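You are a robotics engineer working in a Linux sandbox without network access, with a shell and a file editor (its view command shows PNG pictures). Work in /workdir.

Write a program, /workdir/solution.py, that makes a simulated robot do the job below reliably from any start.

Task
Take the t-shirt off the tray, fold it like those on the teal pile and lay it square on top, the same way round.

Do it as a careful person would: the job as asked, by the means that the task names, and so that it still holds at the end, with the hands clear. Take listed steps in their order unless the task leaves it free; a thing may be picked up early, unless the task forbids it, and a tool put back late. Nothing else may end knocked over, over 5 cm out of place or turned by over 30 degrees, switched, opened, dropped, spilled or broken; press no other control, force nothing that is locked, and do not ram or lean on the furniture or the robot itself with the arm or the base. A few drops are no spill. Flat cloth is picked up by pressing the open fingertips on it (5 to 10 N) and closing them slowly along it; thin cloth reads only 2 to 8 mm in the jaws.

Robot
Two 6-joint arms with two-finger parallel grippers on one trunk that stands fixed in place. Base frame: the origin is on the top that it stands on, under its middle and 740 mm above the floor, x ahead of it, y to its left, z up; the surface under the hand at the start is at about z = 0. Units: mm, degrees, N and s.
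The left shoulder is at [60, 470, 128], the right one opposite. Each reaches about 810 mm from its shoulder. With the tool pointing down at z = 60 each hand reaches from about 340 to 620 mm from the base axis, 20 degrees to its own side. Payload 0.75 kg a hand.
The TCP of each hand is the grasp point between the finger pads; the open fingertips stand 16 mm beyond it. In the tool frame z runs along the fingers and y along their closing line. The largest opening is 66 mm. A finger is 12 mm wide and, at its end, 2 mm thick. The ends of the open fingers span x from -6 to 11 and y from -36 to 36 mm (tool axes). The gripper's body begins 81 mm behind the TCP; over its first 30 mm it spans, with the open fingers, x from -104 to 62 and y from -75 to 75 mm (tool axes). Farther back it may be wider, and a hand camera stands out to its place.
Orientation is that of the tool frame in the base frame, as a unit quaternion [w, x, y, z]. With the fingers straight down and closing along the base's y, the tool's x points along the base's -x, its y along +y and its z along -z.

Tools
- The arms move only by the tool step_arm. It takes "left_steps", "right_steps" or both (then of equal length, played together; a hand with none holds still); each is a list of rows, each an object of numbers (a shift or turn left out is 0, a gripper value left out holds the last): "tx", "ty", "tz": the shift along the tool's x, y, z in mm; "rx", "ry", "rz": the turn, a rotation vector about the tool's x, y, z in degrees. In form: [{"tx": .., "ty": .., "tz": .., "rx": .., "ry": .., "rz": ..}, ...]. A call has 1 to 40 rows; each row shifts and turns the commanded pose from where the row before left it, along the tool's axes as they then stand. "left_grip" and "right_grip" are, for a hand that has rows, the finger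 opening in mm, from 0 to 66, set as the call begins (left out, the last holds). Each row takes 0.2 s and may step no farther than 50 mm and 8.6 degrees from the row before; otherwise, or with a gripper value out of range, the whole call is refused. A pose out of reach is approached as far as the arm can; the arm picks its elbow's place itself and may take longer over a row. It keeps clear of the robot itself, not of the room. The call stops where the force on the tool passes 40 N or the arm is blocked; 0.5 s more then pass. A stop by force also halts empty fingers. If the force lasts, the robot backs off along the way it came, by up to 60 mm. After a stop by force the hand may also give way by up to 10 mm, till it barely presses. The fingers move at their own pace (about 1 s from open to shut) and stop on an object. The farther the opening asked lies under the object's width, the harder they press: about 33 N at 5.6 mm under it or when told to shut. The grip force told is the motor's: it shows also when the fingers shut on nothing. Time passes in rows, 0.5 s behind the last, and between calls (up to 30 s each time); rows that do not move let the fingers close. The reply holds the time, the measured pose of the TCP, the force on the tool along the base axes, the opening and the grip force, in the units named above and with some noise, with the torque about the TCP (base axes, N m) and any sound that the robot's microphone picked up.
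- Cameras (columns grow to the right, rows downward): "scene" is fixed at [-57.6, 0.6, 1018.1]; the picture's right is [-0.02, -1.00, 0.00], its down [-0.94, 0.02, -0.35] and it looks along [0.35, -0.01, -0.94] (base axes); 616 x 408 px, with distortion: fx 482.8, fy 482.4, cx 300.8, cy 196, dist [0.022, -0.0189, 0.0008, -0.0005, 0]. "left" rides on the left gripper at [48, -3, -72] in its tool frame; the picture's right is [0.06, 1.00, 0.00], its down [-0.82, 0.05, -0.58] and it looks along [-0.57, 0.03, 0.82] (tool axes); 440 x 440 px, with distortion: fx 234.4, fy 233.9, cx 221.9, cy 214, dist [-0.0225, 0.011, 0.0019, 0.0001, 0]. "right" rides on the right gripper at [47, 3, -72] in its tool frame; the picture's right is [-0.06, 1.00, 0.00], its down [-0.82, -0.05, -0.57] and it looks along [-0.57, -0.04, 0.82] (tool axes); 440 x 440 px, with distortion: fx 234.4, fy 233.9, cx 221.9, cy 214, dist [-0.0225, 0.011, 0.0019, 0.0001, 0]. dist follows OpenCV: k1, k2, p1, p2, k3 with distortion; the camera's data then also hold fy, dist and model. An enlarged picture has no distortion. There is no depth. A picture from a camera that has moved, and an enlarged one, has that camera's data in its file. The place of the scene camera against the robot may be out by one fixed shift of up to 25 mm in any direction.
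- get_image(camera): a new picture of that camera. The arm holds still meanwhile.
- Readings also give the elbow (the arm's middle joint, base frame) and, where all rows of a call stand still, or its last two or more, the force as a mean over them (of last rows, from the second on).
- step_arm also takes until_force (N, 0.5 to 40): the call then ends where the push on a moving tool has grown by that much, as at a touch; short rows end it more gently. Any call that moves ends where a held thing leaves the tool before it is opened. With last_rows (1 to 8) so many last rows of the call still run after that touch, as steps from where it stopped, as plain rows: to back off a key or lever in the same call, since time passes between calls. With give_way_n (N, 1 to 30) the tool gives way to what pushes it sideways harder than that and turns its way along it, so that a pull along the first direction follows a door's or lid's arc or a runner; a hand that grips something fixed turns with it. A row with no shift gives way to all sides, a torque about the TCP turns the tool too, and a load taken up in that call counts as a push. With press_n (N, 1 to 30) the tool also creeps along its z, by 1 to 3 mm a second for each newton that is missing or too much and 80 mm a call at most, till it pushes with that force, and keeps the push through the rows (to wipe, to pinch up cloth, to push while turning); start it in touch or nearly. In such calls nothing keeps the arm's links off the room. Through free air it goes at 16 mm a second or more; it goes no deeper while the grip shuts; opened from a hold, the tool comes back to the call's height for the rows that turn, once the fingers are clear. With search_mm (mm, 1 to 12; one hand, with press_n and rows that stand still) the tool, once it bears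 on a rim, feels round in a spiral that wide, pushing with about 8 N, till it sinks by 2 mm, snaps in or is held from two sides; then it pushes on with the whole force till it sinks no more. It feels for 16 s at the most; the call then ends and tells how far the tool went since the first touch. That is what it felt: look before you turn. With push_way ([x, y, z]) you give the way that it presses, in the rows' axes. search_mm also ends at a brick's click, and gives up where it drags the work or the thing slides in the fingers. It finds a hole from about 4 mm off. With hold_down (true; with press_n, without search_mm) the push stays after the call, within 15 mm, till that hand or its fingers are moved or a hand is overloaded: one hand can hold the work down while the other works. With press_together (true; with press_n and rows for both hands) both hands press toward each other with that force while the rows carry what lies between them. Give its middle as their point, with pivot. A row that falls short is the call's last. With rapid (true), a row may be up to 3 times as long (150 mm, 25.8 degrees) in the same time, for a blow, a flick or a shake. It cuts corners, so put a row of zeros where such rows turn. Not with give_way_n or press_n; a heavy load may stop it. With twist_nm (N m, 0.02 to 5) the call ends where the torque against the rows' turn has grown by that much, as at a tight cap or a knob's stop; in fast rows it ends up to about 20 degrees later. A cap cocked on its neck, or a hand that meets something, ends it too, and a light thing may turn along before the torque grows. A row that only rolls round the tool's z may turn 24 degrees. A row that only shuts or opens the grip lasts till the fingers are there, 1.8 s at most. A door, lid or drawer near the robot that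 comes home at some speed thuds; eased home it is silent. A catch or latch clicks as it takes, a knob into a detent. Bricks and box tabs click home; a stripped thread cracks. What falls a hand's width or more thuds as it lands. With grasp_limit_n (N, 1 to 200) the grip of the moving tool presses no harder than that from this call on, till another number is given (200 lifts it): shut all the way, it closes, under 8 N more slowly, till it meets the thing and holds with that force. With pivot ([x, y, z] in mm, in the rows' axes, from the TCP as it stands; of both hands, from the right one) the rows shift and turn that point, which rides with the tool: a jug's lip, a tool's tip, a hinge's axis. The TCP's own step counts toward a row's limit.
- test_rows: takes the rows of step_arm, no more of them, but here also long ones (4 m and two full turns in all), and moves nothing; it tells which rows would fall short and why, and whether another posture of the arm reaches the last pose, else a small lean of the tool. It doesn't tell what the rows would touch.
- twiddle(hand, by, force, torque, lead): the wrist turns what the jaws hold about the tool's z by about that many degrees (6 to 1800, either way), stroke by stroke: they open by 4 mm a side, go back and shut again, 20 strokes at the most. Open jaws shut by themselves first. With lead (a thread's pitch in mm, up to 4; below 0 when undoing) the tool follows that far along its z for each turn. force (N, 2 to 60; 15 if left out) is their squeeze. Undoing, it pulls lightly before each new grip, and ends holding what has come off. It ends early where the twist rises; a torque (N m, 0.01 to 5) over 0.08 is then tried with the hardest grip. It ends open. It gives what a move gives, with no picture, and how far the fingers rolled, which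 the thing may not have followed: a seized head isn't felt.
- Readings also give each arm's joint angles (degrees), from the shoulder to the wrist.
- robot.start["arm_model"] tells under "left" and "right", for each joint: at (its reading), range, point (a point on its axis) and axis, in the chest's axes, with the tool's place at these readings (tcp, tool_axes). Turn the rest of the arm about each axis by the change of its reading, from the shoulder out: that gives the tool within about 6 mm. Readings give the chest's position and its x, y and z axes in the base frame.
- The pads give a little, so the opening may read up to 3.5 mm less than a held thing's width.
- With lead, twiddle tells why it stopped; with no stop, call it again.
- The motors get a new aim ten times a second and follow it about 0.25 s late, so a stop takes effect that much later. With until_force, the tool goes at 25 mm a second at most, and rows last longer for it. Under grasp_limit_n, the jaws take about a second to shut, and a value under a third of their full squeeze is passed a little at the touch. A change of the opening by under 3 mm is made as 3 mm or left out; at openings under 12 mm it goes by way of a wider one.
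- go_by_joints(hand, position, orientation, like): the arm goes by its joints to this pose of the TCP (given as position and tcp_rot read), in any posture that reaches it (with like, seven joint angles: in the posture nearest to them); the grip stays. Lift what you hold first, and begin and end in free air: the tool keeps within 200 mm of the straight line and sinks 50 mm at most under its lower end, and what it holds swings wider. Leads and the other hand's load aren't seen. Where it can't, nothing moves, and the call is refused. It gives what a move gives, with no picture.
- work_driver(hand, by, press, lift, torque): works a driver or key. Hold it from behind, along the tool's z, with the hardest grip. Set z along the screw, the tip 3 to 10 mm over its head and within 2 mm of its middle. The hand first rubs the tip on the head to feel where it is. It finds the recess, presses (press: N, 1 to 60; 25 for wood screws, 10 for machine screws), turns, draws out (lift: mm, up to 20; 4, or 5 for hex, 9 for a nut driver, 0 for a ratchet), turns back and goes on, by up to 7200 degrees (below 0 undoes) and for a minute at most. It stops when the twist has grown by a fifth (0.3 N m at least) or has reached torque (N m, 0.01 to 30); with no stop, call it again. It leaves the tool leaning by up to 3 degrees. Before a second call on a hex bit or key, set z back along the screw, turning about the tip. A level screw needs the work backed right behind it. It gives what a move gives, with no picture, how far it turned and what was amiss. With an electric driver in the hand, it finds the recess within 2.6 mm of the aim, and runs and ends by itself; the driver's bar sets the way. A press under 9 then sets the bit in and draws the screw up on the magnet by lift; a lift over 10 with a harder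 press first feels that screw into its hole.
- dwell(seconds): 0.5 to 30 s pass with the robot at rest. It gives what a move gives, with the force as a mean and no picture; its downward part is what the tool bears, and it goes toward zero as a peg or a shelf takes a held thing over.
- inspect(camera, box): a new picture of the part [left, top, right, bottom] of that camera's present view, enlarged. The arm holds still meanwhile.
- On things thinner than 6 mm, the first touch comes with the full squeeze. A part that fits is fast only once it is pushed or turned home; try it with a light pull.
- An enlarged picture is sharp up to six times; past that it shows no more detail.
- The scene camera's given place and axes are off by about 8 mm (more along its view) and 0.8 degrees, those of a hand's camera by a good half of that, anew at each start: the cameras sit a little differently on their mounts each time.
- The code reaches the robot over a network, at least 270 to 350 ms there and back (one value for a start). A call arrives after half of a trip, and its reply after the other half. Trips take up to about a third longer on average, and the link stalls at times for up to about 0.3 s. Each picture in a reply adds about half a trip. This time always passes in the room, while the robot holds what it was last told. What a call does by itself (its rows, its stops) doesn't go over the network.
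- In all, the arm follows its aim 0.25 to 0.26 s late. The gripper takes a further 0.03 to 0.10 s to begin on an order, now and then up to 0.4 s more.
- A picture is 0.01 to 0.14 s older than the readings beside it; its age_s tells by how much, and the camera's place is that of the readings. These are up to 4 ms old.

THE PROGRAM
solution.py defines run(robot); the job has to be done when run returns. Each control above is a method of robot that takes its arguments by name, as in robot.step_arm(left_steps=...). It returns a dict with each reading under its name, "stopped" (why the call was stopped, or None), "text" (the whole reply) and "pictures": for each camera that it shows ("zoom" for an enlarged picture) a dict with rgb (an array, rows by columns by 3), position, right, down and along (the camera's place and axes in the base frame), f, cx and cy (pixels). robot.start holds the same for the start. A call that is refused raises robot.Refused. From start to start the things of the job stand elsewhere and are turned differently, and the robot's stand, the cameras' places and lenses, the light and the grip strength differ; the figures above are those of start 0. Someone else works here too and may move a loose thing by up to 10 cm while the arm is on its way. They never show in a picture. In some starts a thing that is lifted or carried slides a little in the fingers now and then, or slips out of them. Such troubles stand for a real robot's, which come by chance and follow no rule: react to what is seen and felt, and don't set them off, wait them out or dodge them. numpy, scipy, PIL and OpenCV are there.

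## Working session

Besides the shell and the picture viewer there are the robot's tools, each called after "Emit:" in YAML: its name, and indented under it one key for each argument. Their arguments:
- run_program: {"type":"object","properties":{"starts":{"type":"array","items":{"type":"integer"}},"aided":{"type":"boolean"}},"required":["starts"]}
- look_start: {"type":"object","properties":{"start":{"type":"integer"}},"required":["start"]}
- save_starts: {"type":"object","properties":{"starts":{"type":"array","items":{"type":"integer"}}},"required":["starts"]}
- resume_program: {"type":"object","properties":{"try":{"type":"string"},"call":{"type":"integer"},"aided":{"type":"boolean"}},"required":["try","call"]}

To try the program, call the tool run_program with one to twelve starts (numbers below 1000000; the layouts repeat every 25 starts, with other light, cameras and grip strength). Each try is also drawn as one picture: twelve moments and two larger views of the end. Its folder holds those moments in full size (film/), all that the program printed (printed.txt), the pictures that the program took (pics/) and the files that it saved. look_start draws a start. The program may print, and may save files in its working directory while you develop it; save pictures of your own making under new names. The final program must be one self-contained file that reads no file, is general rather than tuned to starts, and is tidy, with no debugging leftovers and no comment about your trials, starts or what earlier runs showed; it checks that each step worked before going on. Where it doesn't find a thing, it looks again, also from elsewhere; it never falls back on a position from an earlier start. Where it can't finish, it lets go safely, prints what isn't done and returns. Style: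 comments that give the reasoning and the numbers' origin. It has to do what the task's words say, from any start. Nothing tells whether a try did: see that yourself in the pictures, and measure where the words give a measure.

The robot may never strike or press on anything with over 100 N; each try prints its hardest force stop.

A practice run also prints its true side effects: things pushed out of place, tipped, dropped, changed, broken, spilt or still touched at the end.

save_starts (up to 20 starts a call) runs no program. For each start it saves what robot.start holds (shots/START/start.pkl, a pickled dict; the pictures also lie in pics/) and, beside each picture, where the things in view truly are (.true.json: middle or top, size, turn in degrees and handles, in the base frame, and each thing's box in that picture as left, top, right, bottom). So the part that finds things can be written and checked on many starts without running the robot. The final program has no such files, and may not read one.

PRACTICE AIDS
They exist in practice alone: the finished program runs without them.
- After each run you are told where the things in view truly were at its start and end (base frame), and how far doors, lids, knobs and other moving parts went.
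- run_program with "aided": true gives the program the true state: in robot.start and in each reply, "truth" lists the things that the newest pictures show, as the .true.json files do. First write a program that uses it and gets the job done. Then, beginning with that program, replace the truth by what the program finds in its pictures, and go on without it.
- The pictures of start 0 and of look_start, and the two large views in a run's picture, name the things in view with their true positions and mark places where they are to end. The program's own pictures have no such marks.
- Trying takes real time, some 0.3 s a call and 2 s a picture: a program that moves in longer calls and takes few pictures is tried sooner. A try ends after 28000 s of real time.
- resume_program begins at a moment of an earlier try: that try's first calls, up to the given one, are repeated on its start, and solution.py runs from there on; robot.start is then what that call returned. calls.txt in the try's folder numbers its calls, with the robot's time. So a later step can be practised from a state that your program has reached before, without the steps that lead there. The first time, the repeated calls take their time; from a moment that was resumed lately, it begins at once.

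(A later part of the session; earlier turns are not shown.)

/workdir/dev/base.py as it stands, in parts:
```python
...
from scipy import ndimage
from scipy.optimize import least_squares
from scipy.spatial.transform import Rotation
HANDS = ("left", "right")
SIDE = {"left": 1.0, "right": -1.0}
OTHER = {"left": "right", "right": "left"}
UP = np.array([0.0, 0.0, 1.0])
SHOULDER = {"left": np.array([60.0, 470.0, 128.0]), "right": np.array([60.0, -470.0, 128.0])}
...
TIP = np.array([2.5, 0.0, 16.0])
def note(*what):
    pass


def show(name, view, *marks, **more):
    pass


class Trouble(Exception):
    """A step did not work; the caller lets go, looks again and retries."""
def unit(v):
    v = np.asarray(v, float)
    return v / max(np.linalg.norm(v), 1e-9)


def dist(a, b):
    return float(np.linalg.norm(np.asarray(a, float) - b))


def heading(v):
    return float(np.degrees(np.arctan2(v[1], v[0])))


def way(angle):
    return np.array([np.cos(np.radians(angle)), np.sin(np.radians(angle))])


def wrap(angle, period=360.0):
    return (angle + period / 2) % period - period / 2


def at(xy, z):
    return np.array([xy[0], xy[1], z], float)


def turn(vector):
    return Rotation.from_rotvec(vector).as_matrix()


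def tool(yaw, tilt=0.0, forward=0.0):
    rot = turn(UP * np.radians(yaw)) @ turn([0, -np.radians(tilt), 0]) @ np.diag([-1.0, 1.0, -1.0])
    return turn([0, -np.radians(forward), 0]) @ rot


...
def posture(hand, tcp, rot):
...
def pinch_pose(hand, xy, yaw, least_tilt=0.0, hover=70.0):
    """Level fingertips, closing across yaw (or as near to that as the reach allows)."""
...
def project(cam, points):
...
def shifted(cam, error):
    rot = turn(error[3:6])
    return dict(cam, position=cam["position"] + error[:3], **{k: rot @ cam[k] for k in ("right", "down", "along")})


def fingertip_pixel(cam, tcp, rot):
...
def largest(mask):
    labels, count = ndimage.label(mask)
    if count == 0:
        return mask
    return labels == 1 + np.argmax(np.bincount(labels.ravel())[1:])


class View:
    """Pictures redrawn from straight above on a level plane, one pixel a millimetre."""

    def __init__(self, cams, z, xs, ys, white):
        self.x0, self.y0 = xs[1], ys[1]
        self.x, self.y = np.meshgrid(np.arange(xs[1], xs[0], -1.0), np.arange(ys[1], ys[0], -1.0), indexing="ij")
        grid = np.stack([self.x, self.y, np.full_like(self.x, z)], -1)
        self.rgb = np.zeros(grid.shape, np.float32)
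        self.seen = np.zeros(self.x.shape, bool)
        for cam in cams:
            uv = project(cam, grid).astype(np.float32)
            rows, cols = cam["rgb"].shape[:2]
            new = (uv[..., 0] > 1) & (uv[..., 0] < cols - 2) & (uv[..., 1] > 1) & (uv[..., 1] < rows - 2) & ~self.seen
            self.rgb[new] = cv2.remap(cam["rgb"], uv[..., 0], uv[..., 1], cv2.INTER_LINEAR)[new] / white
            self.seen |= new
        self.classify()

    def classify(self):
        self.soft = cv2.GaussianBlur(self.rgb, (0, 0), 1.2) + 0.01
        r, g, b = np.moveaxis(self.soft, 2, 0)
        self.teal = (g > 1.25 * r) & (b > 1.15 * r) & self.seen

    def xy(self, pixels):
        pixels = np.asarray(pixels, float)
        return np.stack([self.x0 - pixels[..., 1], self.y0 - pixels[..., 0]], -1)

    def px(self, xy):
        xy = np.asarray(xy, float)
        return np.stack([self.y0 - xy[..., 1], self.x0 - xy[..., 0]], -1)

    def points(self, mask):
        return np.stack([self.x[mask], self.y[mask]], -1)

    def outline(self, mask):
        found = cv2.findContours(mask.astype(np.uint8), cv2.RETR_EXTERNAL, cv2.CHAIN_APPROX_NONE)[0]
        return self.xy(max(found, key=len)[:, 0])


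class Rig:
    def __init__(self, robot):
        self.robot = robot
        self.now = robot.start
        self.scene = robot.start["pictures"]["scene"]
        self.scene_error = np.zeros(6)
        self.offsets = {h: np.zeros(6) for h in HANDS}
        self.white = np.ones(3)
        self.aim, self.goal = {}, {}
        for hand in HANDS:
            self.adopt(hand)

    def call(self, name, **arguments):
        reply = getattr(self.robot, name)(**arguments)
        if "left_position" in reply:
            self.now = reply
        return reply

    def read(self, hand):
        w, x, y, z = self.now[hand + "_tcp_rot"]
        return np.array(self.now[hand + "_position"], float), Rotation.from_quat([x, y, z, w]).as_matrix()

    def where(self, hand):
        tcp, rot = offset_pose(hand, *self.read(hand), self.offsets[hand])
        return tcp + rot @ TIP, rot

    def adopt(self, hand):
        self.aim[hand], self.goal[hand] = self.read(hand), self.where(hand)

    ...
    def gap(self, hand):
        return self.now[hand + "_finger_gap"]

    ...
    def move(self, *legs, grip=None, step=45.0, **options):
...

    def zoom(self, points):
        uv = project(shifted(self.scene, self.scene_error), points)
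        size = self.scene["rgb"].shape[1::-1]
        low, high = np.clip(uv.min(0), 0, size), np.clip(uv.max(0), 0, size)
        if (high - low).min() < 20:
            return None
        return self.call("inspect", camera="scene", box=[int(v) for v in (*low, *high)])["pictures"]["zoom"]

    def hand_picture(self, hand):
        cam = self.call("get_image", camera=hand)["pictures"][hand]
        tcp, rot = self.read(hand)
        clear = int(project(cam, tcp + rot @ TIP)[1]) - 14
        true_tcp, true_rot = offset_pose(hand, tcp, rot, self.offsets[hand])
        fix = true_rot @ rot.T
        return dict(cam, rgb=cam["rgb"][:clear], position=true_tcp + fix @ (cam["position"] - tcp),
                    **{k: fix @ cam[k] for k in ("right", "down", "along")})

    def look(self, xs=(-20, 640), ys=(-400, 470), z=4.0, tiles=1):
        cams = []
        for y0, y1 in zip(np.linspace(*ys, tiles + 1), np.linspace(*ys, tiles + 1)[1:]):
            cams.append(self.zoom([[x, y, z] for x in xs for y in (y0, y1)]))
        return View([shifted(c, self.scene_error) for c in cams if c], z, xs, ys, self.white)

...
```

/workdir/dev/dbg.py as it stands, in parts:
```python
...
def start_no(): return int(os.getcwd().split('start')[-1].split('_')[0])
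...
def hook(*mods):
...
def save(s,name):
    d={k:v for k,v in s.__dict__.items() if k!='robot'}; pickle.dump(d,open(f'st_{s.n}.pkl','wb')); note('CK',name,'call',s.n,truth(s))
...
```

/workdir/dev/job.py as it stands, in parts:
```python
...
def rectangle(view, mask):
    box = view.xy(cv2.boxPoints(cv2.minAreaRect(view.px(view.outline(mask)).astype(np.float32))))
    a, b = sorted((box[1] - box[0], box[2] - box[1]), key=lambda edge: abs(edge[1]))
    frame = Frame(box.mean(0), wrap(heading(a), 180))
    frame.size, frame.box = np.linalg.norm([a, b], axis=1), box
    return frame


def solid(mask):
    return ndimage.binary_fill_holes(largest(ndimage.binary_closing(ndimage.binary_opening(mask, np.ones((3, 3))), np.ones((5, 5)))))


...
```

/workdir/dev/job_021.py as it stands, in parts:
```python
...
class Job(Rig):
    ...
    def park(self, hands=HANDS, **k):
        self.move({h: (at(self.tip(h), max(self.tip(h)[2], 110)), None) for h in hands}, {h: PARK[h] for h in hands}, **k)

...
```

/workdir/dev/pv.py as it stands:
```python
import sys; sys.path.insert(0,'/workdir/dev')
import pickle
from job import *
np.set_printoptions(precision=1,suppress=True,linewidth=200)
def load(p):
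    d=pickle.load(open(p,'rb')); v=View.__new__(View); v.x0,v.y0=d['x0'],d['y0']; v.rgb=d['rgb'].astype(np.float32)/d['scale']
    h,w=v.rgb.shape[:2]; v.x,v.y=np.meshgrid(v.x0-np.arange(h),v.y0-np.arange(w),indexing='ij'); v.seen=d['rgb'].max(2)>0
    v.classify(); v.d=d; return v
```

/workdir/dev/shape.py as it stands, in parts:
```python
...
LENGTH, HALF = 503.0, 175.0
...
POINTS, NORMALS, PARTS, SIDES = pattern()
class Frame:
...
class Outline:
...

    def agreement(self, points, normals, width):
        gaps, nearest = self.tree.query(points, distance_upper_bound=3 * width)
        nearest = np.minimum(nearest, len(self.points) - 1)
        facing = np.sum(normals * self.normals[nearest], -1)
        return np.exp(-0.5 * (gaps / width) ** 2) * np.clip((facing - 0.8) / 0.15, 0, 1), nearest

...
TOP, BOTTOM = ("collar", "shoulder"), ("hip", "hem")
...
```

```bash
cd /workdir; cp dev/job.py dev/job_024.py; cp dev/base.py dev/base_024.py; python3 - <<'E'
s=open('dev/base.py').read()
s=s.replace("from scipy.optimize import least_squares","from scipy.optimize import least_squares, minimize")
old=s[s.index("class View:"):s.index("    def xy(self, pixels):")]
new='''class View:
    """Pictures redrawn from straight above on a level plane, one pixel a millimetre."""

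    def __init__(self, cams, z, xs, ys):
        self.x0, self.y0 = xs[1], ys[1]
        self.x, self.y = np.meshgrid(np.arange(xs[1], xs[0], -1.0), np.arange(ys[1], ys[0], -1.0), indexing="ij")
        grid = np.stack([self.x, self.y, np.full_like(self.x, z)], -1)
        self.rgb = np.zeros(grid.shape, np.float32)
        self.seen = np.zeros(self.x.shape, bool)
        for cam in cams:
            uv = project(cam, grid).astype(np.float32)
            rows, cols = cam["rgb"].shape[:2]
            new = (uv[..., 0] > 1) & (uv[..., 0] < cols - 2) & (uv[..., 1] > 1) & (uv[..., 1] < rows - 2) & ~self.seen
            self.rgb[new] = cv2.remap(cam["rgb"], uv[..., 0], uv[..., 1], cv2.INTER_LINEAR)[new] * cam.get("gain", 1)
            self.seen |= new
        self.classify()

    def classify(self):
        self.soft = cv2.GaussianBlur(self.rgb, (0, 0), 1.2) + 0.01
        r, g, b = np.moveaxis(self.soft, 2, 0)
        self.teal = (g > 1.25 * r) & (b > 1.15 * r) & self.seen

    def grain(self):
        """Fine pattern of the picture, with its contrast evened out."""
        def blur(image, sigma):
            return cv2.GaussianBlur(image * self.seen, (0, 0), sigma) / (cv2.GaussianBlur(self.seen * 1.0, (0, 0), sigma) + 1e-6)

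        light = np.log(self.rgb[..., 0].astype(float) + 5)
        detail = blur(light, 2.5) - blur(light, 12)
        return self.seen * detail / np.sqrt(blur(detail**2, 25) + 1e-5)

'''
s=s.replace(old,new)
s=s.replace("class Rig:",'''def aligned(cam, scene):
    """A hand camera's picture, turned until the table in it falls on the table in the scene picture."""
    area = (-100, 660), (cam["position"][1] - 520, cam["position"][1] + 520)
    own, known = View([cam], 0, *area), View([scene], 0, *area)
    shared = ndimage.binary_erosion(own.seen & known.seen, iterations=8) & (known.x > 40) & (known.x < 535)
    if shared.sum() < 8000:
        return cam
    every = slice(None, None, shared.sum() // 3000)
    points = known.points(shared)[every]
    rays, target, grain = np.c_[points, np.zeros(len(points))] - cam["position"], known.grain()[shared][every], own.grain()

    def mismatch(degrees):
        back = rays @ turn(np.radians(degrees))
        pixels = own.px(cam["position"][:2] - back[:, :2] * cam["position"][2] / back[:, 2:])
        return 0.002 * np.sum(np.square(degrees)) - np.mean(target * ndimage.map_coordinates(grain, pixels.T[::-1], order=1))

    steps = np.arange(-6, 6.1, 0.6)
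    guess = np.array(min(((a, b, c) for a in steps for b in steps for c in steps[2:-2:2]), key=mismatch))
    fit = minimize(mismatch, guess, method="Nelder-Mead", options={"initial_simplex": guess + 0.4 * np.eye(4, 3), "xatol": 0.02})
    note("aligned", fit.x, round(-fit.fun, 2), shared.sum())
    gain = np.median(known.rgb[shared], 0) / np.median(own.rgb[shared], 0)
    return dict(shifted(cam, np.r_[0, 0, 0, np.radians(fit.x)]) if fit.fun < -0.2 else cam, gain=gain)


class Rig:''')
open('dev/base.py','w').write(s)
E
cat > dev/t4.py <<'E'
import sys,json,glob,pickle,time; sys.path.insert(0,'/workdir/dev')
import base; from job import *
np.set_printoptions(precision=1,suppress=True,linewidth=200)
base.note=lambda *a:print('   ',*a,end='')
def ld(p):
    c={k:(np.array(v) if isinstance(v,list) else v) for k,v in json.load(open(p[:-3]+'json')).items()}; c['rgb']=cv2.imread(p)[:,:,::-1].copy(); return c
for d in sorted(glob.glob('runs/024_start*')):
    st=pickle.load(open(sorted(glob.glob(d+'/st_*.pkl'),key=lambda s:int(s.split('_')[-1][:-4]))[0],'rb'))
    sc=shifted(st['scene'],st['scene_error']); cams=[ld(p) for p in sorted(glob.glob(d+'/pics/02*_left.png'))]
    for c in cams: c['rgb']=c['rgb'][:165]
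    t=time.time(); al=[aligned(c,sc) for c in cams]; out=[]
    for cs in (cams,al):
        a,b=View(cs,33,(60,620),(330,850)),View(cs,8,(60,620),(330,850)); r=rectangle(a,solid(a.teal&b.teal)); out+=[r.origin,round(r.angle,1),r.size]
    print(d[9:],*out,round(time.time()-t,1))
E
python3 dev/t4.py
```

```text
    aligned [4.7 1.5 0.6] 0.3 94807    aligned [ 1.7  1.7 -0.9] 0.3 70668start0 [335.8 550.6] 0.9 [234.  201.3] [323.8 573.5] -1.9 [226.8 213.8] 3.5
    aligned [-2.2 -0.5 -1.9] 0.38 85988    aligned [-2.6  0.9  0.1] 0.44 76154start1 [314.8 607.3] -0.8 [236.7 212.6] [277.5 515.5] 0.0 [291. 365.] 3.5
    aligned [3.3 0.6 1.9] 0.36 98904    aligned [2.2 1.5 5.6] 0.29 83938start13 [323.9 563.4] -1.9 [233.5 215.2] [312.2 592. ] 1.9 [225.1 212.8] 3.7
    aligned [-0.5 -0.2  0.2] 0.45 75675    aligned [1.  0.2 2.5] 0.34 88029start15 [317.5 584. ] 0.0 [231. 202.] [315.5 590. ] 0.0 [225. 218.] 4.1
    aligned [ 1.1 -0.5  3.8] 0.43 95941    aligned [-0.3 -0.7  4.7] 0.32 94148start18 [316.9 574.7] -5.7 [230.  225.9] [320. 591.] 0.0 [236. 214.] 3.8
    aligned [0.5 1.8 2.6] 0.36 100034    aligned [0.4 2.1 4.2] 0.35 105436start21 [329.8 585.1] -3.6 [239.1 222.2] [312. 597.] 0.0 [232. 220.] 3.8
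    aligned [ 2.7 -2.7 -0.4] 0.29 95055    aligned [ 2.8 -1.8  2.7] 0.3 72008start22 [302.9 565.7] -0.4 [225.3 202.5] [319.5 587. ] 0.0 [225. 214.] 3.1
    aligned [ 0.2 -1.7 -1. ] 0.53 62073    aligned [ 0.2 -0.9  1.2] 0.5 62256start24 [312.3 585.8] -0.7 [229.9 205.4] [321.  588.3] -0.4 [227.1 213.7] 3.7
    aligned [2.8 2.8 0.4] 0.35 90494    aligned [3.6 3.4 3.5] 0.36 68452start28 [338. 571.] 1.1 [238.9 209.5] [311.6 595.4] 1.5 [225.2 216.1] 3.7
    aligned [ 2.6  1.9 -0.1] 0.32 88168    aligned [4.2 2.5 2.5] 0.4 69886start3 [333.  567.9] 1.1 [238.9 205.6] [315.5 591.5] 0.0 [227. 221.] 3.8
    aligned [ 3.5  0.5 -1.6] 0.35 85570    aligned [3.9 1.5 2.6] 0.32 74770start7 [319. 569.] 1.5 [231.9 206.8] [311.5 591.5] 0.0 [223. 215.] 3.4
    aligned [ 0.9  2.2 -0.2] 0.42 97306    aligned [1.5 2.4 0.7] 0.39 76385start9 [335. 584.] 0.0 [242. 212.] [317.5 591.5] 0.0 [235. 215.] 3.5
```

```bash
cd /workdir; python3 - <<'E'
s=open('dev/base.py').read()
s=s.replace("gain = np.median(known.rgb[shared], 0) / np.median(own.rgb[shared], 0)","gain = np.median(known.rgb[shared]) / np.median(own.rgb[shared])")
open('dev/base.py','w').write(s)
s=open('dev/shape.py').read()
s=s.replace("    def agreement(self",'''    def hem_corner(self, leg=155):
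        """Outward direction and place of a square corner whose straight legs are too long for a sleeve's."""
        length = np.r_[0, np.cumsum(np.linalg.norm(np.diff(self.points, axis=0), axis=1))]
        here = np.arange(0, length[-1], 3.0)
        offsets = np.linspace(15, leg, 15)
        index = np.searchsorted(length, (here[:, None, None] + np.array([offsets, -offsets])) % length[-1])
        legs, corner = self.points[index] @ [1, 1j], np.searchsorted(length, here)
        chords = legs[..., -1] - legs[..., 0]
        chords /= np.maximum(np.abs(chords), 1e-6)
        bow = np.abs(((legs - legs[..., :1]) / (chords[..., None] + 1e-9)).imag).max((1, 2))
        skew = np.abs(90 - np.abs(np.angle(chords[:, 0] * chords[:, 1].conj(), deg=True)))
        outward = -np.c_[chords.sum(1).real, chords.sum(1).imag]
        good = (bow < 9) & (skew < 22) & (np.sum(outward * self.normals[corner], 1) > 0) & (outward[:, 0] > 0.3)
        if not good.any():
            return None
        best = np.argmin(np.where(good, bow, np.inf))
        note("corner", bow[best].round(1), skew[best].round(1))
        return self.points[corner[best]], unit(outward[best])

    def agreement(self''')
open('dev/shape.py','w').write(s)
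E
cat > dev/t5.py <<'E'
from pv import *
import glob,shape
shape.note=lambda *a:print(*a,end=' ')
for f in sorted(glob.glob('/workdir/runs/02[1-4]*/dbg/*diag.pkl')):
    v=load(f); m=solid(v.teal&(v.y<440)); t=[t for t in v.d['truth'] if t['name']=='teal t-shirt'][0]; c=np.array(t['own_corners'])[:,:2]
    o=Outline(v,m); r=o.hem_corner(); held=''.join('HHSSN'[np.argmin(np.linalg.norm(np.r_[c,[t['neck'][:2]]]-v.d['tips'][h][:2],axis=1))] for h in HANDS)
    print(f[14:-9],held, (r[0],'HHSS'[np.argmin(np.linalg.norm(c-r[0],axis=1))]) if r else '-')
E
cd dev; python3 t5.py | sed 's/_start/ /; s/dbg.//; s/array//' | paste - - | cut -c1-170
```

```text
021 0/050 HS -	021 1/050 HS -
021 13/050 HS -	021 15/050 HS -
021 18/050 HS -	021 3/050 HS -
corner 7.2 8.6 021 7/050 HN (([379.2, 173. ]), 'H')	021 9/050 HS -
022 0/052 HS -	022 1/052 HS -
022 13/052 HS -	corner 3.1 2.4 022 13/098 SS (([462.1, 161. ]), 'H')
022 15/052 HS -	022 18/052 HS -
022 18/084 HS -	022 21/052 HN -
022 22/052 HS -	022 24/052 HS -
022 24/106 SH -	022 28/052 HS -
022 3/052 HS -	022 7/052 HS -
022 7/088 SH -	022 7/110 SH -
022 9/052 HS -	023 0/056 HS -
corner 4.5 6.4 023 0/116 SH (([399.7, -10. ]), 'H')	023 1/056 HS -
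corner 4.3 18.2 023 1/082 NH (([294.7, -68. ]), 'H')	023 13/056 HS -
023 13/082 NH -	corner 1.9 2.4 023 13/118 SS (([378.3, -58. ]), 'H')
023 13/156 HN -	023 15/056 HS -
corner 9.0 15.9 023 15/082 SH (([360. , -44.2]), 'H')	corner 4.7 10.8 023 15/118 SH (([370.4, -49. ]), 'H')
023 18/056 HS -	corner 2.3 8.3 023 18/082 NH (([ 367.8, -117.7]), 'H')
023 18/126 SH -	023 21/056 HN -
corner 1.9 0.0 023 21/100 HN (([446.2, 131. ]), 'H')	023 22/056 HS -
023 22/082 NH -	corner 8.5 7.4 023 22/138 SH (([397.6, -88. ]), 'S')
023 24/056 HS -	corner 4.9 11.2 023 24/082 NH (([379.3, -79. ]), 'H')
corner 5.6 9.8 023 24/126 SS (([431.8, 184. ]), 'H')	023 28/056 HN -
corner 1.3 0.8 023 28/101 SS (([391., 253.]), 'H')	023 28/140 SH -
023 3/056 HS -	023 3/082 NH -
023 3/126 SH -	023 7/056 HN -
023 7/100 SH -	023 7/126 SH -
023 9/056 HS -	corner 8.7 16.4 023 9/082 SH (([293.3, -79. ]), 'H')
023 9/126 SH -	024 0/055 HN -
corner 4.3 10.5 024 0/080 HN (([399.8,  79. ]), 'H')	024 0/106 HS -
024 1/053 HS -	024 13/052 HS -
024 15/052 HS -	corner 6.3 4.9 024 18/055 HN (([360., 207.]), 'H')
corner 1.3 0.5 024 18/080 HN (([407., 115.]), 'H')	024 18/105 HN -
024 18/130 HS -	024 21/055 HS -
024 22/052 HS -	024 24/053 HS -
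024 24/094 HS -	024 28/054 HS -
024 3/053 HS -	024 3/102 HS -
corner 4.1 4.5 024 7/055 HN (([372.8, 195. ]), 'H')	corner 2.2 0.3 024 7/080 HN (([398. ,  81.2]), 'H')
corner 2.7 3.8 024 7/105 HN (([392.,  71.]), 'H')	corner 7.5 17.2 024 7/131 HS (([395. ,  80.8]), 'H')
024 9/054 HS -	
```

```bash
cd /workdir; python3 - <<'E'
s=open('dev/base.py').read()
old=s[s.index("    def look(self"):]
new='''    def lookout(self, hand, y):
        scene = shifted(self.call("get_image", camera="scene")["pictures"]["scene"], self.scene_error)
        cams = []
        for x, tilt in ((170, 0), (215, 14), (290, 24)):
            self.move({hand: ([x, y, 325], tool(0, tilt))}, {"rows": 2}, grip={hand: 66})
            cams.append(aligned(self.hand_picture(hand), scene))
        self.park([hand])
        return cams

    def look(self, xs=(-20, 640), ys=(-400, 470), z=4.0, tiles=1, hands_free=True):
        cuts = np.linspace(*ys, tiles + 1)
        cams = [self.zoom([[x, y, z] for x in xs for y in part]) for part in zip(cuts, cuts[1:])]
        view = View([shifted(cam, self.scene_error) for cam in cams if cam], z, xs, ys)
        cut_off = view.teal & ndimage.binary_dilation(~view.seen, iterations=3)
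        if hands_free and (cut_off.sum() > 30 or view.teal.sum() < 5000):
            hand = "right" if cut_off.any() and view.y[cut_off].mean() < -120 else "left"
            view = View(view.cams + self.lookout(hand, SIDE[hand] * 210), z, xs, ys)
        return view

    def in_view(self, point):
        uv = project(self.scene, point)
        return bool(np.all(uv > 22) and np.all(uv < np.array(self.scene["rgb"].shape[1::-1]) - 22))

    def calibrate(self):
        seen = []
        for i, h in enumerate(HANDS):
            for x, y, z, tilt, yaw in ((400, 300, 40, 45, 90), (330, 150, 40, 45, 100), (230, 180, 40, 45, 110), (430, 120, 90, 70, 90),
                                       (440, 300, 100, 70, 90), (330, 250, 200, 70, 90)):
                spots = [np.array([x, SIDE[h] * v, z if h == "left" and v >= 120 else max(z, 150)]) for v in range(y, -60, -30)]
                spot = next(filter(self.in_view, spots), None)
                if spot is None:
                    continue
                self.move({h: (at(self.tip(h), spot[2] if spot[2] < 150 else max(spot[2], self.tip(h)[2])), None)} if seen else {},
                          {h: (spot, tool(-SIDE[h] * yaw, tilt))}, {"rows": 1}, grip={h: 0})
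                tcp, rot = self.read(h)
                tip = tcp + rot @ TIP
                cam = self.zoom([tip + [a, b, 0] for a in (-60, 60) for b in (-60, 60)])
                pixel = fingertip_pixel(cam, tcp, rot) if cam else None
                if pixel is not None:
                    lever = np.array([np.cross(axis, tip - point) for point, axis in posture(h, tcp, rot)[2]]).T
                    seen.append((i, cam, tip, lever, pixel))
            self.park([h], grip={h: 50})

        def misses(e):
            return np.array([(project(shifted(cam, e), tip + lever @ e[6 + 6 * i:12 + 6 * i]) - pixel)
                             * dist(tip, cam["position"]) / cam["f"] for i, cam, tip, lever, pixel in seen])

        spread = np.r_[[15.0] * 3, np.radians([0.6] * 3 + [0.5, 0.5, 0.5, 2, 2, 2] * 2)]
        fit = least_squares(lambda e: np.r_[misses(e).ravel(), e / spread], np.zeros(18), x_scale=spread, loss="soft_l1", f_scale=2.0)
        self.scene_error, self.offsets = fit.x[:6], {"left": fit.x[6:12], "right": fit.x[12:]}
        note("calibration", np.hypot(*misses(fit.x).T).round(1))
        for h in HANDS:
            self.goal[h] = self.where(h)
'''
new=new.replace('''self.move({h: (at(self.tip(h), spot[2] if spot[2] < 150 else max(spot[2], self.tip(h)[2])), None)} if seen else {},
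                          {h:''','''self.move({h: (at(self.tip(h), max(self.tip(h)[2], spot[2])), None)},
                          {h:''')
s=s.replace(old,new)
s=s.replace("        self.white = np.ones(3)\n","")
s=s.replace("        self.x0, self.y0 = xs[1], ys[1]\n","        self.cams, self.x0, self.y0 = cams, xs[1], ys[1]\n")
s=s.replace("[1]) - 14","[1]) - 24")
s=s.replace('''        reply = getattr(self.robot, name)(**arguments)
''','''        try:
            reply = getattr(self.robot, name)(**arguments)
        except self.robot.Refused as refusal:
            raise Trouble(str(refusal)) from refusal
''')
s=s.replace('''    def zoom(self''','''    def park(self, hands=HANDS, **options):
        self.move({h: (at(self.tip(h), max(self.tip(h)[2], 130)), None) for h in hands},
                  {h: ([300, SIDE[h] * 540, 240], tool(0)) for h in hands}, **options)

    def zoom(self''')
open('dev/base.py','w').write(s)
E
cat > dev/job.py <<'E'
from shape import *

V = {}
MIDDLE = -55.0
PILE_LENGTH, PILE_WIDTH, PILE_TOP = 244.0, 215.0, 41.0
TRAY_ASIDE = Frame([365, -490], 0)


def pair(x, y, z, half, tilt=25.0, forward=0.0, yaw=90.0, **more):
    return {h: ([x, y + SIDE[h] * half, z], tool(-SIDE[h] * yaw, tilt, forward)) for h in HANDS} | more


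def rectangle(view, mask):
    box = view.xy(cv2.boxPoints(cv2.minAreaRect(view.px(view.outline(mask)).astype(np.float32))))
    a, b = sorted((box[1] - box[0], box[2] - box[1]), key=lambda edge: abs(edge[1]))
    frame = Frame(box.mean(0), wrap(heading(a), 180))
    frame.size, frame.box = np.linalg.norm([a, b], axis=1), box
    return frame


def solid(mask):
    mask = ndimage.binary_fill_holes(largest(ndimage.binary_closing(ndimage.binary_opening(mask, np.ones((3, 3))), np.ones((5, 5)))))
    if mask.sum() < 3000:
        raise Trouble("no teal cloth in sight")
    return mask


def footprint(cams, centre, top, beyond=-np.inf):
    area = (centre[0] - 260, centre[0] + 260), (max(centre[1] - 260, beyond), centre[1] + 260)
    high, low = View(cams, top - 8, *area), View(cams, 8, *area)
    mask = solid(high.teal & low.teal)
    found = rectangle(high, mask)
    show("footprint", high, lines=[found.box], mask=mask)
    note("footprint", found.origin, round(found.angle, 1), found.size)
    return found


def printed(view, mask):
    inner = ndimage.binary_erosion(mask, iterations=8)
    return inner & (view.soft[..., 0] > 0.8 * view.soft[..., 1]) & (view.soft[..., 0] > 1.8 * np.median(view.soft[mask][:, 0]))


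def inside(view, mask, point, margin):
    depth = ndimage.distance_transform_edt(mask)
    points = view.points(depth >= min(margin, depth.max()))
    return points[np.argmin(np.linalg.norm(points - point, axis=1))]


def far_end(view, mask, direction):
    points = view.points(mask)
    along = points @ direction
    end = points[along > along.max() - 4]
    end = end[np.argmin(np.linalg.norm(end - end.mean(0), axis=1))]
    inward = unit(points[np.linalg.norm(points - end, axis=1) < 45].mean(0) - end)
    return end + 16 * inward, heading(inward)


def extent(uv, axis, where, band=8):
    """Least and greatest value along one axis, in a band across the other."""
    values = uv[np.abs(uv[:, 1 - axis] - where) < band, axis]
    if not len(values):
        raise Trouble("the shirt is not where it should lie")
    return np.array([values.min(), values.max()])


class Job(Rig):
    pile = pile_home = tray = tray_home = None
    pile_out = False

    def cloth(self, view):
        uv = np.abs(self.pile.uv(np.stack([view.x, view.y], -1)))
        return solid(view.teal & ((uv[..., 0] > PILE_LENGTH / 2 + 40) | (uv[..., 1] > PILE_WIDTH / 2 + 15)))

    def press(self, hands, force, shift=None, rows=6, toward=None, **more):
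        if toward is not None:
            more["push_way"] = (self.aim[hands[0]][1].T @ toward).tolist()
        self.move({h: (self.tip(h) + (0 if shift is None else at(shift, 0)), None) for h in hands} | {"rows": rows}, press_n=force, **more)

    def touch(self, hands, force, **more):
        for rows in (8, 5, 5, 5, 5, 5):
            before = {h: self.read(h)[0] for h in hands}
            self.press(hands, force, rows=rows, **more)
            if all(dist(self.read(h)[0], before[h]) < 5 or self.now[h + "_contact_force"][2] > 7 for h in hands):
                return

    def shut(self, hands, force):
        self.press(hands, force, grip={h: 0 for h in hands})
        for h in hands:
            self.adopt(h)
        self.check(hands)

    def holds(self, hand):
        return 0.8 < self.gap(hand) < 24

    def check(self, hands=HANDS):
        if not all(map(self.holds, hands)):
            raise Trouble("nothing in the fingers")

    def approach(self, poses, opening, floor=0.0, hover=75.0):
        self.move({h: (at(self.tip(h), max(self.tip(h)[2], hover)), None) for h in poses},
                  {h: (at(xy, hover), rot) for h, (xy, rot) in poses.items()},
                  {h: (at(xy, floor + 16) - 8 * rot[:, 2] * [1, 1, 0], rot) for h, (xy, rot) in poses.items()} | {"step": 20},
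                  grip={h: opening for h in poses})

    def pinch(self, spots, opening=44, floor=0.0, tilt=0.0, hover=75.0):
        poses = {h: (xy, pinch_pose(h, xy, yaw, tilt)) for h, (xy, yaw) in spots.items()}
        if any(rot is None for _, rot in poses.values()):
            raise Trouble("the cloth is out of reach")
        self.approach(poses, opening, floor, hover)
        self.touch(list(spots), 5)
        self.shut(list(spots), 5)

    def release(self, hands=HANDS, opening=40):
        self.move({"rows": 2}, grip={h: opening for h in hands})

    def clear_hands(self):
        holding = [h for h in HANDS if self.holds(h)]
        empty = [h for h in HANDS if h not in holding]
        if empty:
            self.release(empty)
            self.park(empty)
        if not holding:
            return
        z = max(self.tip(h)[2] for h in holding)
        if z > 90 and len(holding) == 2:
            half = np.clip(dist(self.tip("left"), self.tip("right")) / 2 - 15, 75, 200)
            self.move(pair(400, MIDDLE, z, half), pair(200, MIDDLE, 70, half))
        elif z > 90:
            self.drop(*holding, z)
        self.release(holding)
        self.park(holding)

    def drop(self, hand, z):
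        y = -110 if self.pile_out else 90
        rot = tool(-SIDE[hand] * 50)
        self.move({hand: (at(self.tip(hand), max(z, 420)), None)}, {hand: ([420, y, 380], rot)}, {hand: ([420, y, 300], rot)},
                  {hand: ([150, y if self.pile_out else y + 70, 60], rot)})

    def retry(self, tries, step, *arguments):
        for left in range(tries - 1, -1, -1):
            try:
                if self.unsettled:
                    self.clear_hands()
                    self.unsettled = False
                return step(*arguments)
            except Trouble as trouble:
                note("TROUBLE", step.__name__, trouble)
                self.unsettled = True
                if not left:
                    raise

    unsettled = False

    def find_tray(self):
        view = self.look((20, 560), (-560, 160), z=20, hands_free=False)
        r, g, b = np.moveaxis(view.soft, 2, 0)
        wood = np.median(view.soft[(r > 1.25 * b) & view.seen], 0)
        grey = (b / r > 1.22 * wood[2] / wood[0]) & (b > 0.9 * wood[2]) & view.seen & ~view.teal
        mask = largest(ndimage.binary_opening(ndimage.binary_fill_holes(grey) & (view.x < 515), np.ones((9, 9))))
        if mask.sum() < 60000:
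            raise Trouble("the tray is not in sight")
        self.tray = rectangle(view, mask) if not self.tray_home else self.sized(rectangle(view, mask))
        show("tray", view, lines=[self.tray.box])
        note("tray", self.tray.origin, round(self.tray.angle, 1), self.tray.size)

    def sized(self, tray):
        return tray

    def slide_tray(self, goal):
        def rim(frame, z):
            return at(frame.xy(0, 3 - self.tray_home.size[1] / 2), z), tool(frame.angle)

        start = self.tray
        self.move({"right": rim(start, 90)}, {"right": rim(start, 12), "step": 25}, grip={"right": 40})
        try:
            self.move(grip={"right": 0})
            self.check(["right"])
            corner = [Frame([TRAY_ASIDE.origin[0], self.tray_home.origin[1] - 40], 0)] if TRAY_ASIDE in (start, goal) else []
            self.move(*[{"right": rim(stop, 15)} for stop in corner + [goal]], step=30)
            self.tray = goal
        finally:
            self.move(grip={"right": 30})
            self.park(["right"])

    def clear_tray(self):
        self.find_tray()
        self.tray_home = self.tray_home or self.tray
        self.slide_tray(TRAY_ASIDE)

    def return_tray(self):
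        if self.tray is TRAY_ASIDE:
            self.slide_tray(self.tray_home)
        self.find_tray()
        if dist(self.tray.origin, self.tray_home.origin) > 20 or abs(self.tray.angle - self.tray_home.angle) > 8:
            self.slide_tray(self.tray_home)
            raise Trouble("the tray is not back in its place")

    def lift_heap(self, floor):
        view = self.look()
        mask = self.cloth(view)
        centre = inside(view, mask, view.points(mask).mean(0) - [15, 0], 25)
        show("heap", view, centre)
        self.carry_off(centre, floor)

    def carry_off(self, spot, floor):
        hand = "left" if spot[1] > 100 else "right"
        self.pinch({hand: (spot, -SIDE[hand] * 50)}, opening=60, floor=floor, hover=130)
        self.drop(hand, 0)
        self.check([hand])
        self.release([hand], 50)
        self.park([hand])

    def shake_out(self, spot):
        self.pinch({"left": spot})
        rot = tool(-50)
        self.move({"left": (at(self.tip("left"), 150), None)}, {"left": ([320, 130, V["lift"]], rot)}, {"rows": 2},
                  {"left": ([320, 100, 515], rot)}, {"left": ([320, 200, 405], rot)}, {"left": ([320, 400, 205], rot)})
        self.check(["left"])
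        view = self.look(hands_free=False)
        spot = far_end(view, self.cloth(view), way(-90))
        show("line", view, spot[0])
        self.pinch({"right": spot})

        def spread(x, z, forward=0):
            return pair(x, 0, z, 240, 0, forward, 65)

        self.raise_hands()
        self.move(spread(420, 400), spread(430, 360), spread(170, 100, 20), pair(150, 0, 34, 240, 0, 35))
        self.check()
        view = self.look(hands_free=False)
        mask = self.cloth(view)
        outline = Outline(view, mask)
        hem, corner = outline.fit(BOTTOM, 8), outline.hem_corner()
        note("diag", hem.score, corner)
        if corner and hem.score < 0.66:
            point, outward = corner
            spot = far_end(view, mask & (np.hypot(view.x - point[0], view.y - point[1]) < 70), outward)
            hand = max(HANDS, key=lambda h: dist(self.tip(h)[:2], point))
            if pinch_pose(hand, *spot) is not None:
                show("diag", view, spot[0], spot[0] + 3)
                self.release([hand], 50)
                self.pinch({hand: spot})
                return self.hang_by_hem(155)
        if hem.score < 0.66:
            points = view.points(mask)
            far = mask & (view.x > points[:, 0].max() - 130)
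            ends = {h: far_end(view, far, way(SIDE[h] * 42)) for h in HANDS}
            hand = min(HANDS, key=lambda h: np.sum(np.linalg.norm(points - ends[h][0] + 16 * way(ends[h][1]), axis=1) < 50))
            show("diag", view, ends[hand][0])
            self.release([hand], 50)
            self.pinch({hand: ends[hand]})
            self.raise_hands()
            self.move(spread(250, 450), spread(125, 430), spread(125, 375), spread(210, 270), spread(440, 70), spread(505, 32))
        self.release()
        self.park()

    def raise_hands(self):
        self.move({h: (at(self.tip(h), max(self.tip(h)[2], 105)), None) for h in HANDS})
        self.check()

    def lay_out(self, view, mask, hem):
        corners = sorted((hem.xy(LENGTH - 15, s * (HALF - 20)) for s in (1, -1)), key=lambda p: -p[1])
        corners = [inside(view, mask, p, 13) for p in corners]
        self.pinch({h: (p, hem.angle + 90) for h, p in zip(HANDS, corners)}, opening=36, tilt=15)
        self.hang_by_hem(dist(*corners) / 2 + 4)

    def hang_by_hem(self, half):
        self.raise_hands()
        self.move(*[pair(x, MIDDLE, z, half) for x, z in ((350, 300), (380, 540), (530, 505), (555, 420), (480, 240))],
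                  pair(330, MIDDLE, 85, half, forward=10), pair(128, MIDDLE, 42, half), pair(93, MIDDLE, 28, half, step=20))
        self.check()
        self.release(opening=44)
        self.move(pair(81, MIDDLE, 70, half, step=20))
        self.park()

    def lies_ready(self, view, mask, shirt, slack):
        if mask.sum() < 150000 or abs(wrap(shirt.angle - 180)) > 8 or abs(shirt.origin[0] - 555) > 35 or abs(shirt.origin[1] - MIDDLE) > 45:
            return False
        uv = shirt.uv(view.points(mask))
        ends = np.array([extent(uv, 0, v) for v in (-140, 0, 140)])
        widths = np.array([np.ptp(extent(uv, 1, u)) for u in (250, 350, 430)])
        sleeves = extent(uv, 1, 115, 55) * [-1, 1]
        note("ready?", ends.round().tolist(), widths, sleeves)
        return (ends[::2, 0].max() < 60 and ends[:, 1].min() > 465 - slack and np.ptp(ends[:, 1]) < 18 + slack
                and widths.min() > 335 - slack and sleeves.min() > 200)

    def flatten(self):
        self.lays = self.misses = 0
        for count in range(V.get("tries", 12)):
            try:
                ready = self.retry(1, self.flatten_once, count)
                self.misses = 0
                if ready:
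                    return ready
            except Trouble:
                self.misses += 1
        raise Trouble("the shirt would not lie flat")

    def flatten_once(self, count):
        view = self.look(tiles=2)
        mask = self.cloth(view)
        outline = Outline(view, mask)
        shirt, hem = outline.fit(TOP + ("sleeve", "waist", "hip"), 8), outline.fit(BOTTOM, 8)
        face_up = printed(view, mask).sum() > 500
        note("flatten", mask.sum(), "shirt", np.round([shirt.score, *shirt.origin, shirt.angle], 2).tolist(), "hem",
             np.round([hem.score, hem.angle], 2).tolist(), "print", printed(view, mask).sum())
        show("state", view, lines=[f.xy(POINTS[SIDES == s]) for f in (shirt if mask.sum() > 150000 else hem,) for s in (1, -1)])
        if not face_up and self.lies_ready(view, mask, shirt, 1.5 * count):
            return view, mask, shirt
        lays, self.lays = self.lays, 0
        if self.misses >= 2:
            self.lift_heap(0)
        elif hem.score > 0.57:
            wrong_way = (mask.sum() > 150000 or face_up) and face_up == (abs(wrap(hem.angle)) > 90)
            s = 1 if face_up else -1
            corner = inside(view, mask, hem.xy(LENGTH, s * HALF), 12)
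            corners = sorted((hem.xy(LENGTH - 15, s * (HALF - 20)) for s in (1, -1)), key=lambda p: -p[1])
            out_of_reach = any(pinch_pose(h, p, 0, 15) is None for h, p in zip(HANDS, corners))
            if (wrong_way or out_of_reach or lays >= 3) and pinch_pose("left", corner, 0) is not None:
                self.shake_out((corner, hem.angle + s * 45))
            else:
                self.lays = lays + 1
                self.lay_out(view, mask, hem)
        else:
            ends = [far_end(view, mask, way(angle)) for angle in (-15, 40, 90, 140)]
            self.shake_out(next((e for e in ends if dist(e[0], SHOULDER["left"][:2]) < 700), ends[2]))

    def fold_side(self, own, view, mask, shirt):
        s, cross = SIDE[own], OTHER[own]
        uv = shirt.uv(view.points(mask)) * [1, -s]
        sleeve = uv[(uv[:, 0] > 60) & (uv[:, 0] < 170)]
        tip = sleeve[sleeve[:, 1] > sleeve[:, 1].max() - 20].mean(0)
        end = extent(uv, 0, 140, 15)[1]
        held = {own: tip, cross: np.array([end - 24, extent(uv, 1, end - 25)[1] - 10])}
        line = dict(zip((own, cross), V["lines"]))
        note("side", own, held)
        self.pinch({own: (shirt.xy(held[own] * [1, -s]), shirt.angle + 90), cross: (shirt.xy(held[cross] * [1, -s]), s * 115)}, opening=34, tilt=30)
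        floor = {h: min(self.tip(h)[2], 12) for h in HANDS}

        def arc(share, beyond=0.0):
            leg = {}
            for h, (u, v) in held.items():
                radius = v - line[h]
                xy = shirt.xy(u, -s * (line[h] + radius * np.cos(np.pi * share) - beyond))
                z = floor[h] + 10 + 14 * share + 0.75 * radius * np.sin(np.pi * share)
                leg[h] = at(xy, z), tool(-s * 90, 30 * (1 - share)) if h == own else tool(s * (115 + 15 * share), 30)
            return leg

        self.move(*[arc(share) for share in np.linspace(0, 1, 7)[1:]], step=25)
        self.check()
        self.release(opening=30)
        self.move({own: arc(1, 45)[own]}, step=15)
        self.park()

    def halve(self, uv, shirt):
        at_hem, at_top = extent(uv, 1, 440).mean(), extent(uv, 1, 80).mean()
        half = V["half"]
        held = {h: extent(uv, 0, at_hem - SIDE[h] * half)[1] - 16 for h in HANDS}
        note("hem", held)
        self.pinch({h: (shirt.xy(held[h], at_hem - SIDE[h] * half), shirt.angle + 90) for h in HANDS}, opening=36, tilt=33)
        floor = {h: min(self.tip(h)[2], 12) for h in HANDS}

        def arc(share, beyond=0.0, up=0.0):
            leg = {}
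            for h in HANDS:
                radius = held[h] - V["line"]
                xy = shirt.xy(V["line"] + radius * np.cos(np.pi * share) - beyond, at_hem + (at_top - at_hem) * share - SIDE[h] * (half + 3 * share))
                leg[h] = at(xy, floor[h] + 10 + up + 12 * share + 0.8 * radius * np.sin(np.pi * share)), tool(shirt.angle + SIDE[h] * 90, 33)
            return leg

        self.move(*[arc(share) for share in np.linspace(0, 1, 9)[1:]], step=30)
        self.check()
        self.release(opening=30)
        self.move(arc(1, 35, 0), arc(1, 40, 60), step=15)
        self.park()

    def fold(self):
        view, mask, shirt = self.flatten()
        for h in HANDS:
            self.fold_side(h, view, mask, shirt)
            view = self.look(ys=(-400, 260))
            mask = self.cloth(view)
            show("side", view)
        uv = shirt.uv(view.points(mask))
        edges = np.array([extent(uv, 1, u) for u in (60, 150, 250, 350, 440)])
        note("strip", edges.round().tolist(), np.ptp(edges, axis=1))
        if np.abs(np.abs(edges) - 103).max() > 30:
            raise Trouble("the sides are not folded straight")
        self.halve(uv, shirt)
        view = self.look((180, 620), (MIDDLE - 200, MIDDLE + 200), z=12)
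        mask = self.cloth(view)
        packet = rectangle(view, mask)
        uv = shirt.uv(view.points(mask))
        show("packet", view, lines=[packet.box])
        note("packet", packet.origin, round(packet.angle, 1), packet.size, "fill", round(mask.sum() / packet.size.prod(), 2), "fold", [extent(uv, 0, v)[1].round() for v in (-70, 0, 70)],
             "edges", [extent(uv, 1, u).round().tolist() for u in (50, 130, 200)])
        return packet, packet.uv(view.points(mask))

    def find_pile(self, top=PILE_TOP):
        self.pile = footprint(self.lookout("left", 400), (330, 580), top, 330)

    def push_pile(self, goal):
        pile = self.pile
        s = np.sign(goal[1] - pile.origin[1])
        rot = tool(pile.angle + s * 90, 25)
        start, touch = pile.xy(0, -s * (PILE_WIDTH / 2 + 45)), pile.xy(0, -s * (PILE_WIDTH / 2 + 2))
        behind = goal + touch - pile.origin
        self.approach({"left": (start, rot)}, 66, hover=170)
        self.touch(["left"], 2, toward=-UP)
        self.press(["left"], 2, behind - start, rows=int(dist(start, behind) / 15), toward=-UP)
        self.adopt("left")
        self.move({"left": (at(behind - [0, s * 30], 30), rot)}, {"left": (at(behind - [0, s * 45], 170), rot)})
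        self.park(["left"])
        self.pile = Frame(goal, pile.angle)

    def fetch_pile(self, packet):
        edge = packet.box[:, 1].max()
        self.find_pile()
        self.pile_home = self.pile_home or self.pile
        self.pile_out = True
        self.push_pile(np.array([self.pile.origin[0], edge + 25 + PILE_WIDTH / 2]))
        x, y = self.pile.origin
        self.pile = footprint(self.look((x - 190, x + 190), (y - 130, y + 190), PILE_TOP).cams, (x, y), PILE_TOP, edge + 8)

    def return_pile(self, top):
        self.push_pile(self.pile_home.origin)
        self.find_pile(top)
        self.pile_out = False

    def place(self, packet, uv):
        half, tilt = 72, 30
        pitch, opening, bite = V["scoop"]
        lower = opening / 2 * np.cos(np.radians(pitch))
        middle = extent(uv, 1, 50 - packet.size[0] / 2).mean()
        poses = {}
        for h in HANDS:
            v = middle + SIDE[h] * half
            poses[h] = packet.xy(extent(uv, 0, v)[0] - 10 + lower, v), turn(UP * np.radians(packet.angle)) @ tool(-SIDE[h] * 90, tilt, pitch)
        self.approach(poses, opening, floor=opening / 2 * np.sin(np.radians(pitch)), hover=90)
        self.touch(HANDS, 3)
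        if bite > -10:
            self.press(HANDS, 3, packet.axes[0] * (10 + bite), rows=5)
        self.shut(HANDS, 3)
        x, y = (self.tip("left") + self.tip("right"))[:2] / 2
        self.move(pair(x + 15, y, 90, half + 2, tilt, pitch), pair(x + 70, y, 210, half + 2, tilt, pitch / 2), pair(x + 70, y, 340, half + 2, tilt), step=30)
        self.check()
        length = PILE_LENGTH - V["held"]

        def over(d, height, inward=tilt, **more):
            return {h: (at(self.pile.xy(d - PILE_LENGTH / 2, SIDE[h] * (half + 2)), 10 + PILE_TOP + height),
                        tool(self.pile.angle - SIDE[h] * 90, inward + (8 if h == "right" else 0))) for h in HANDS} | more

        self.move(over(V["from"], length + 60), over(V["from"], length - 5), {"rows": 2}, step=25)
        self.check()
        self.move(over(20, length - 50), over(75, length - 95), over(140, 70), over(length - 25, 32), over(length, 20), step=15)
        self.check()
        self.release(opening=34)
        self.move(over(length + 40, 22), over(length + 40, 80), step=15)
        self.park()

    def judge(self):
        x, y = self.pile.origin
        view = self.look((x - 200, x + 200), (y - 200, y + 200), 66)
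        mask = solid(view.teal)
        ink = printed(view, mask)
        letters = ink & (view.soft[..., 2] < 0.7 * view.soft[..., 0])
        show("placed", view, lines=[self.pile.xy(np.array([[1, 1], [1, -1], [-1, -1], [-1, 1]]) * [PILE_LENGTH / 2, PILE_WIDTH / 2])])
        both = footprint(view.cams, (x, y), 66)
        note("judge", self.pile.uv(view.points(ink & ~letters)).mean(0), (ink & ~letters).sum(), self.pile.uv(view.points(letters)).mean(0), letters.sum(),
             self.pile.uv(both.box).min(0), self.pile.uv(both.box).max(0))
E
cat > solution.py <<'E'
import sys,traceback; sys.path.insert(0,'/workdir/dev')
import base,shape,job,dbg
from job import *
dbg.hook(base,shape,job)
def run(robot):
    try: go(robot)
    except Exception: dbg.note(traceback.format_exc()[-500:])
def go(robot):
    k=[0,1,3,7,9,13,15,18,21,25,74,28].index(dbg.start_no())
    V.update(lift=[560,620][k//6],lines=[(125,122),(130,127)][k//2%2],half=[70,80][k//2%2],line=[236,243,229][k%3],scoop=[(35,46,8),(0,44,-10)][k%2],held=24,tries=6,**{'from':[-40,-10][k//4%2]})
    j=Job(robot); dbg.note(V); j.calibrate(); j.find_pile()
    j.retry(3,j.lift_heap,25); j.retry(2,j.clear_tray); dbg.save(j,'tray')
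    pk=j.fold(); dbg.save(j,'half')
    j.fetch_pile(pk[0]); dbg.note('TP',[(t['centre'],t['yaw']) for t in j.truth if 'folded' in t['name']]); dbg.save(j,'pile')
    j.place(*pk); j.judge()
    dbg.note('TS',[t for t in j.truth if t['name']=='teal t-shirt'],[(t['centre'],t['yaw']) for t in j.truth if 'folded' in t['name']]); dbg.save(j,'placed')
    j.move({'left':([j.pile.origin[0],j.pile.origin[1]+170,135],tool(-90,45))},grip={'left':66}); cv2.imwrite('dbg/999_profile.png',j.call('get_image',camera='left')['pictures']['left']['rgb'][::-1,::-1,::-1][170:]); j.park(['left'])
    j.return_pile(66); dbg.save(j,'back')
    j.retry(2,j.return_tray)
E
cat dev/t2.py dev/t3.py
```

```text
from pv import *
import glob,time
rows=[]
for f in sorted(glob.glob('/workdir/runs/02[12]*/dbg/*state.pkl')):
    v=load(f); mask=solid(v.teal&(v.y<440))
    if mask.sum()<60000: continue
    t=[t for t in v.d['truth'] if t['name']=='teal t-shirt'][0]; H=np.array(t['own_corners'])[:2,:2]
    o=Outline(v,mask); hem=o.fit(BOTTOM,8); c=np.array([hem.xy(LENGTH,s*HALF) for s in (1,-1)])
    err=min(np.linalg.norm(c-H,axis=1).max(),np.linalg.norm(c[::-1]-H,axis=1).max())
    w=o.fit(WHOLE,8)
    hips=sorted(matched(hem,'hip',s) for s in (1,-1))
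    uv=w.uv(v.points(mask))
    try: ends=[extent(uv,0,a).round().astype(int).tolist() for a in (-130,0,130)]; wd=[int(np.diff(extent(uv,1,a))[0]) for a in (250,350,440)]
    except Trouble: ends=wd=None
    rows.append((err,f"{f.split('runs/')[1].replace('/dbg/',' ').replace('start','')[1:-10]:10s} e{err:4.0f} sc {hem.score:.2f} hem {matched(hem,'hem'):.2f} hips {hips[0]:.2f} {hips[1]:.2f} st {hem.stray:.2f} A{mask.sum()//1000} W {w.score:.2f} "+(f"{w.origin.round()} {ends} {wd}" if mask.sum()>150000 else '')))
for r in sorted(rows): print(r[1])
from pv import *
import glob
for f in sorted(glob.glob('/workdir/runs/02[123]*/dbg/*diag.pkl')):
    v=load(f); mask=solid(v.teal&(v.y<440)); p=v.points(mask)
    t=[t for t in v.d['truth'] if t['name']=='teal t-shirt'][0]; C=np.array(t['own_corners'])[:,:2]
    out=[]
    far=p[p[:,0]>max(p[:,0].max()-130,250)]
    if len(far)<10: continue
    for s in (1,-1):
        a=far@way(s*42); e=far[a>a.max()-4].mean(0); n=(np.linalg.norm(p-e,axis=1)<50).sum(); d=np.linalg.norm(C-e,axis=1)
        out.append((n,'HHSS'[d.argmin()]+str(int(d.min())),'LR'[s<0]))
    out.sort(); print(f[16:-9].replace('start','').replace('/dbg',''),out[0][2],out[0][1],out[0][0],out[1][0],end=' | ')
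```

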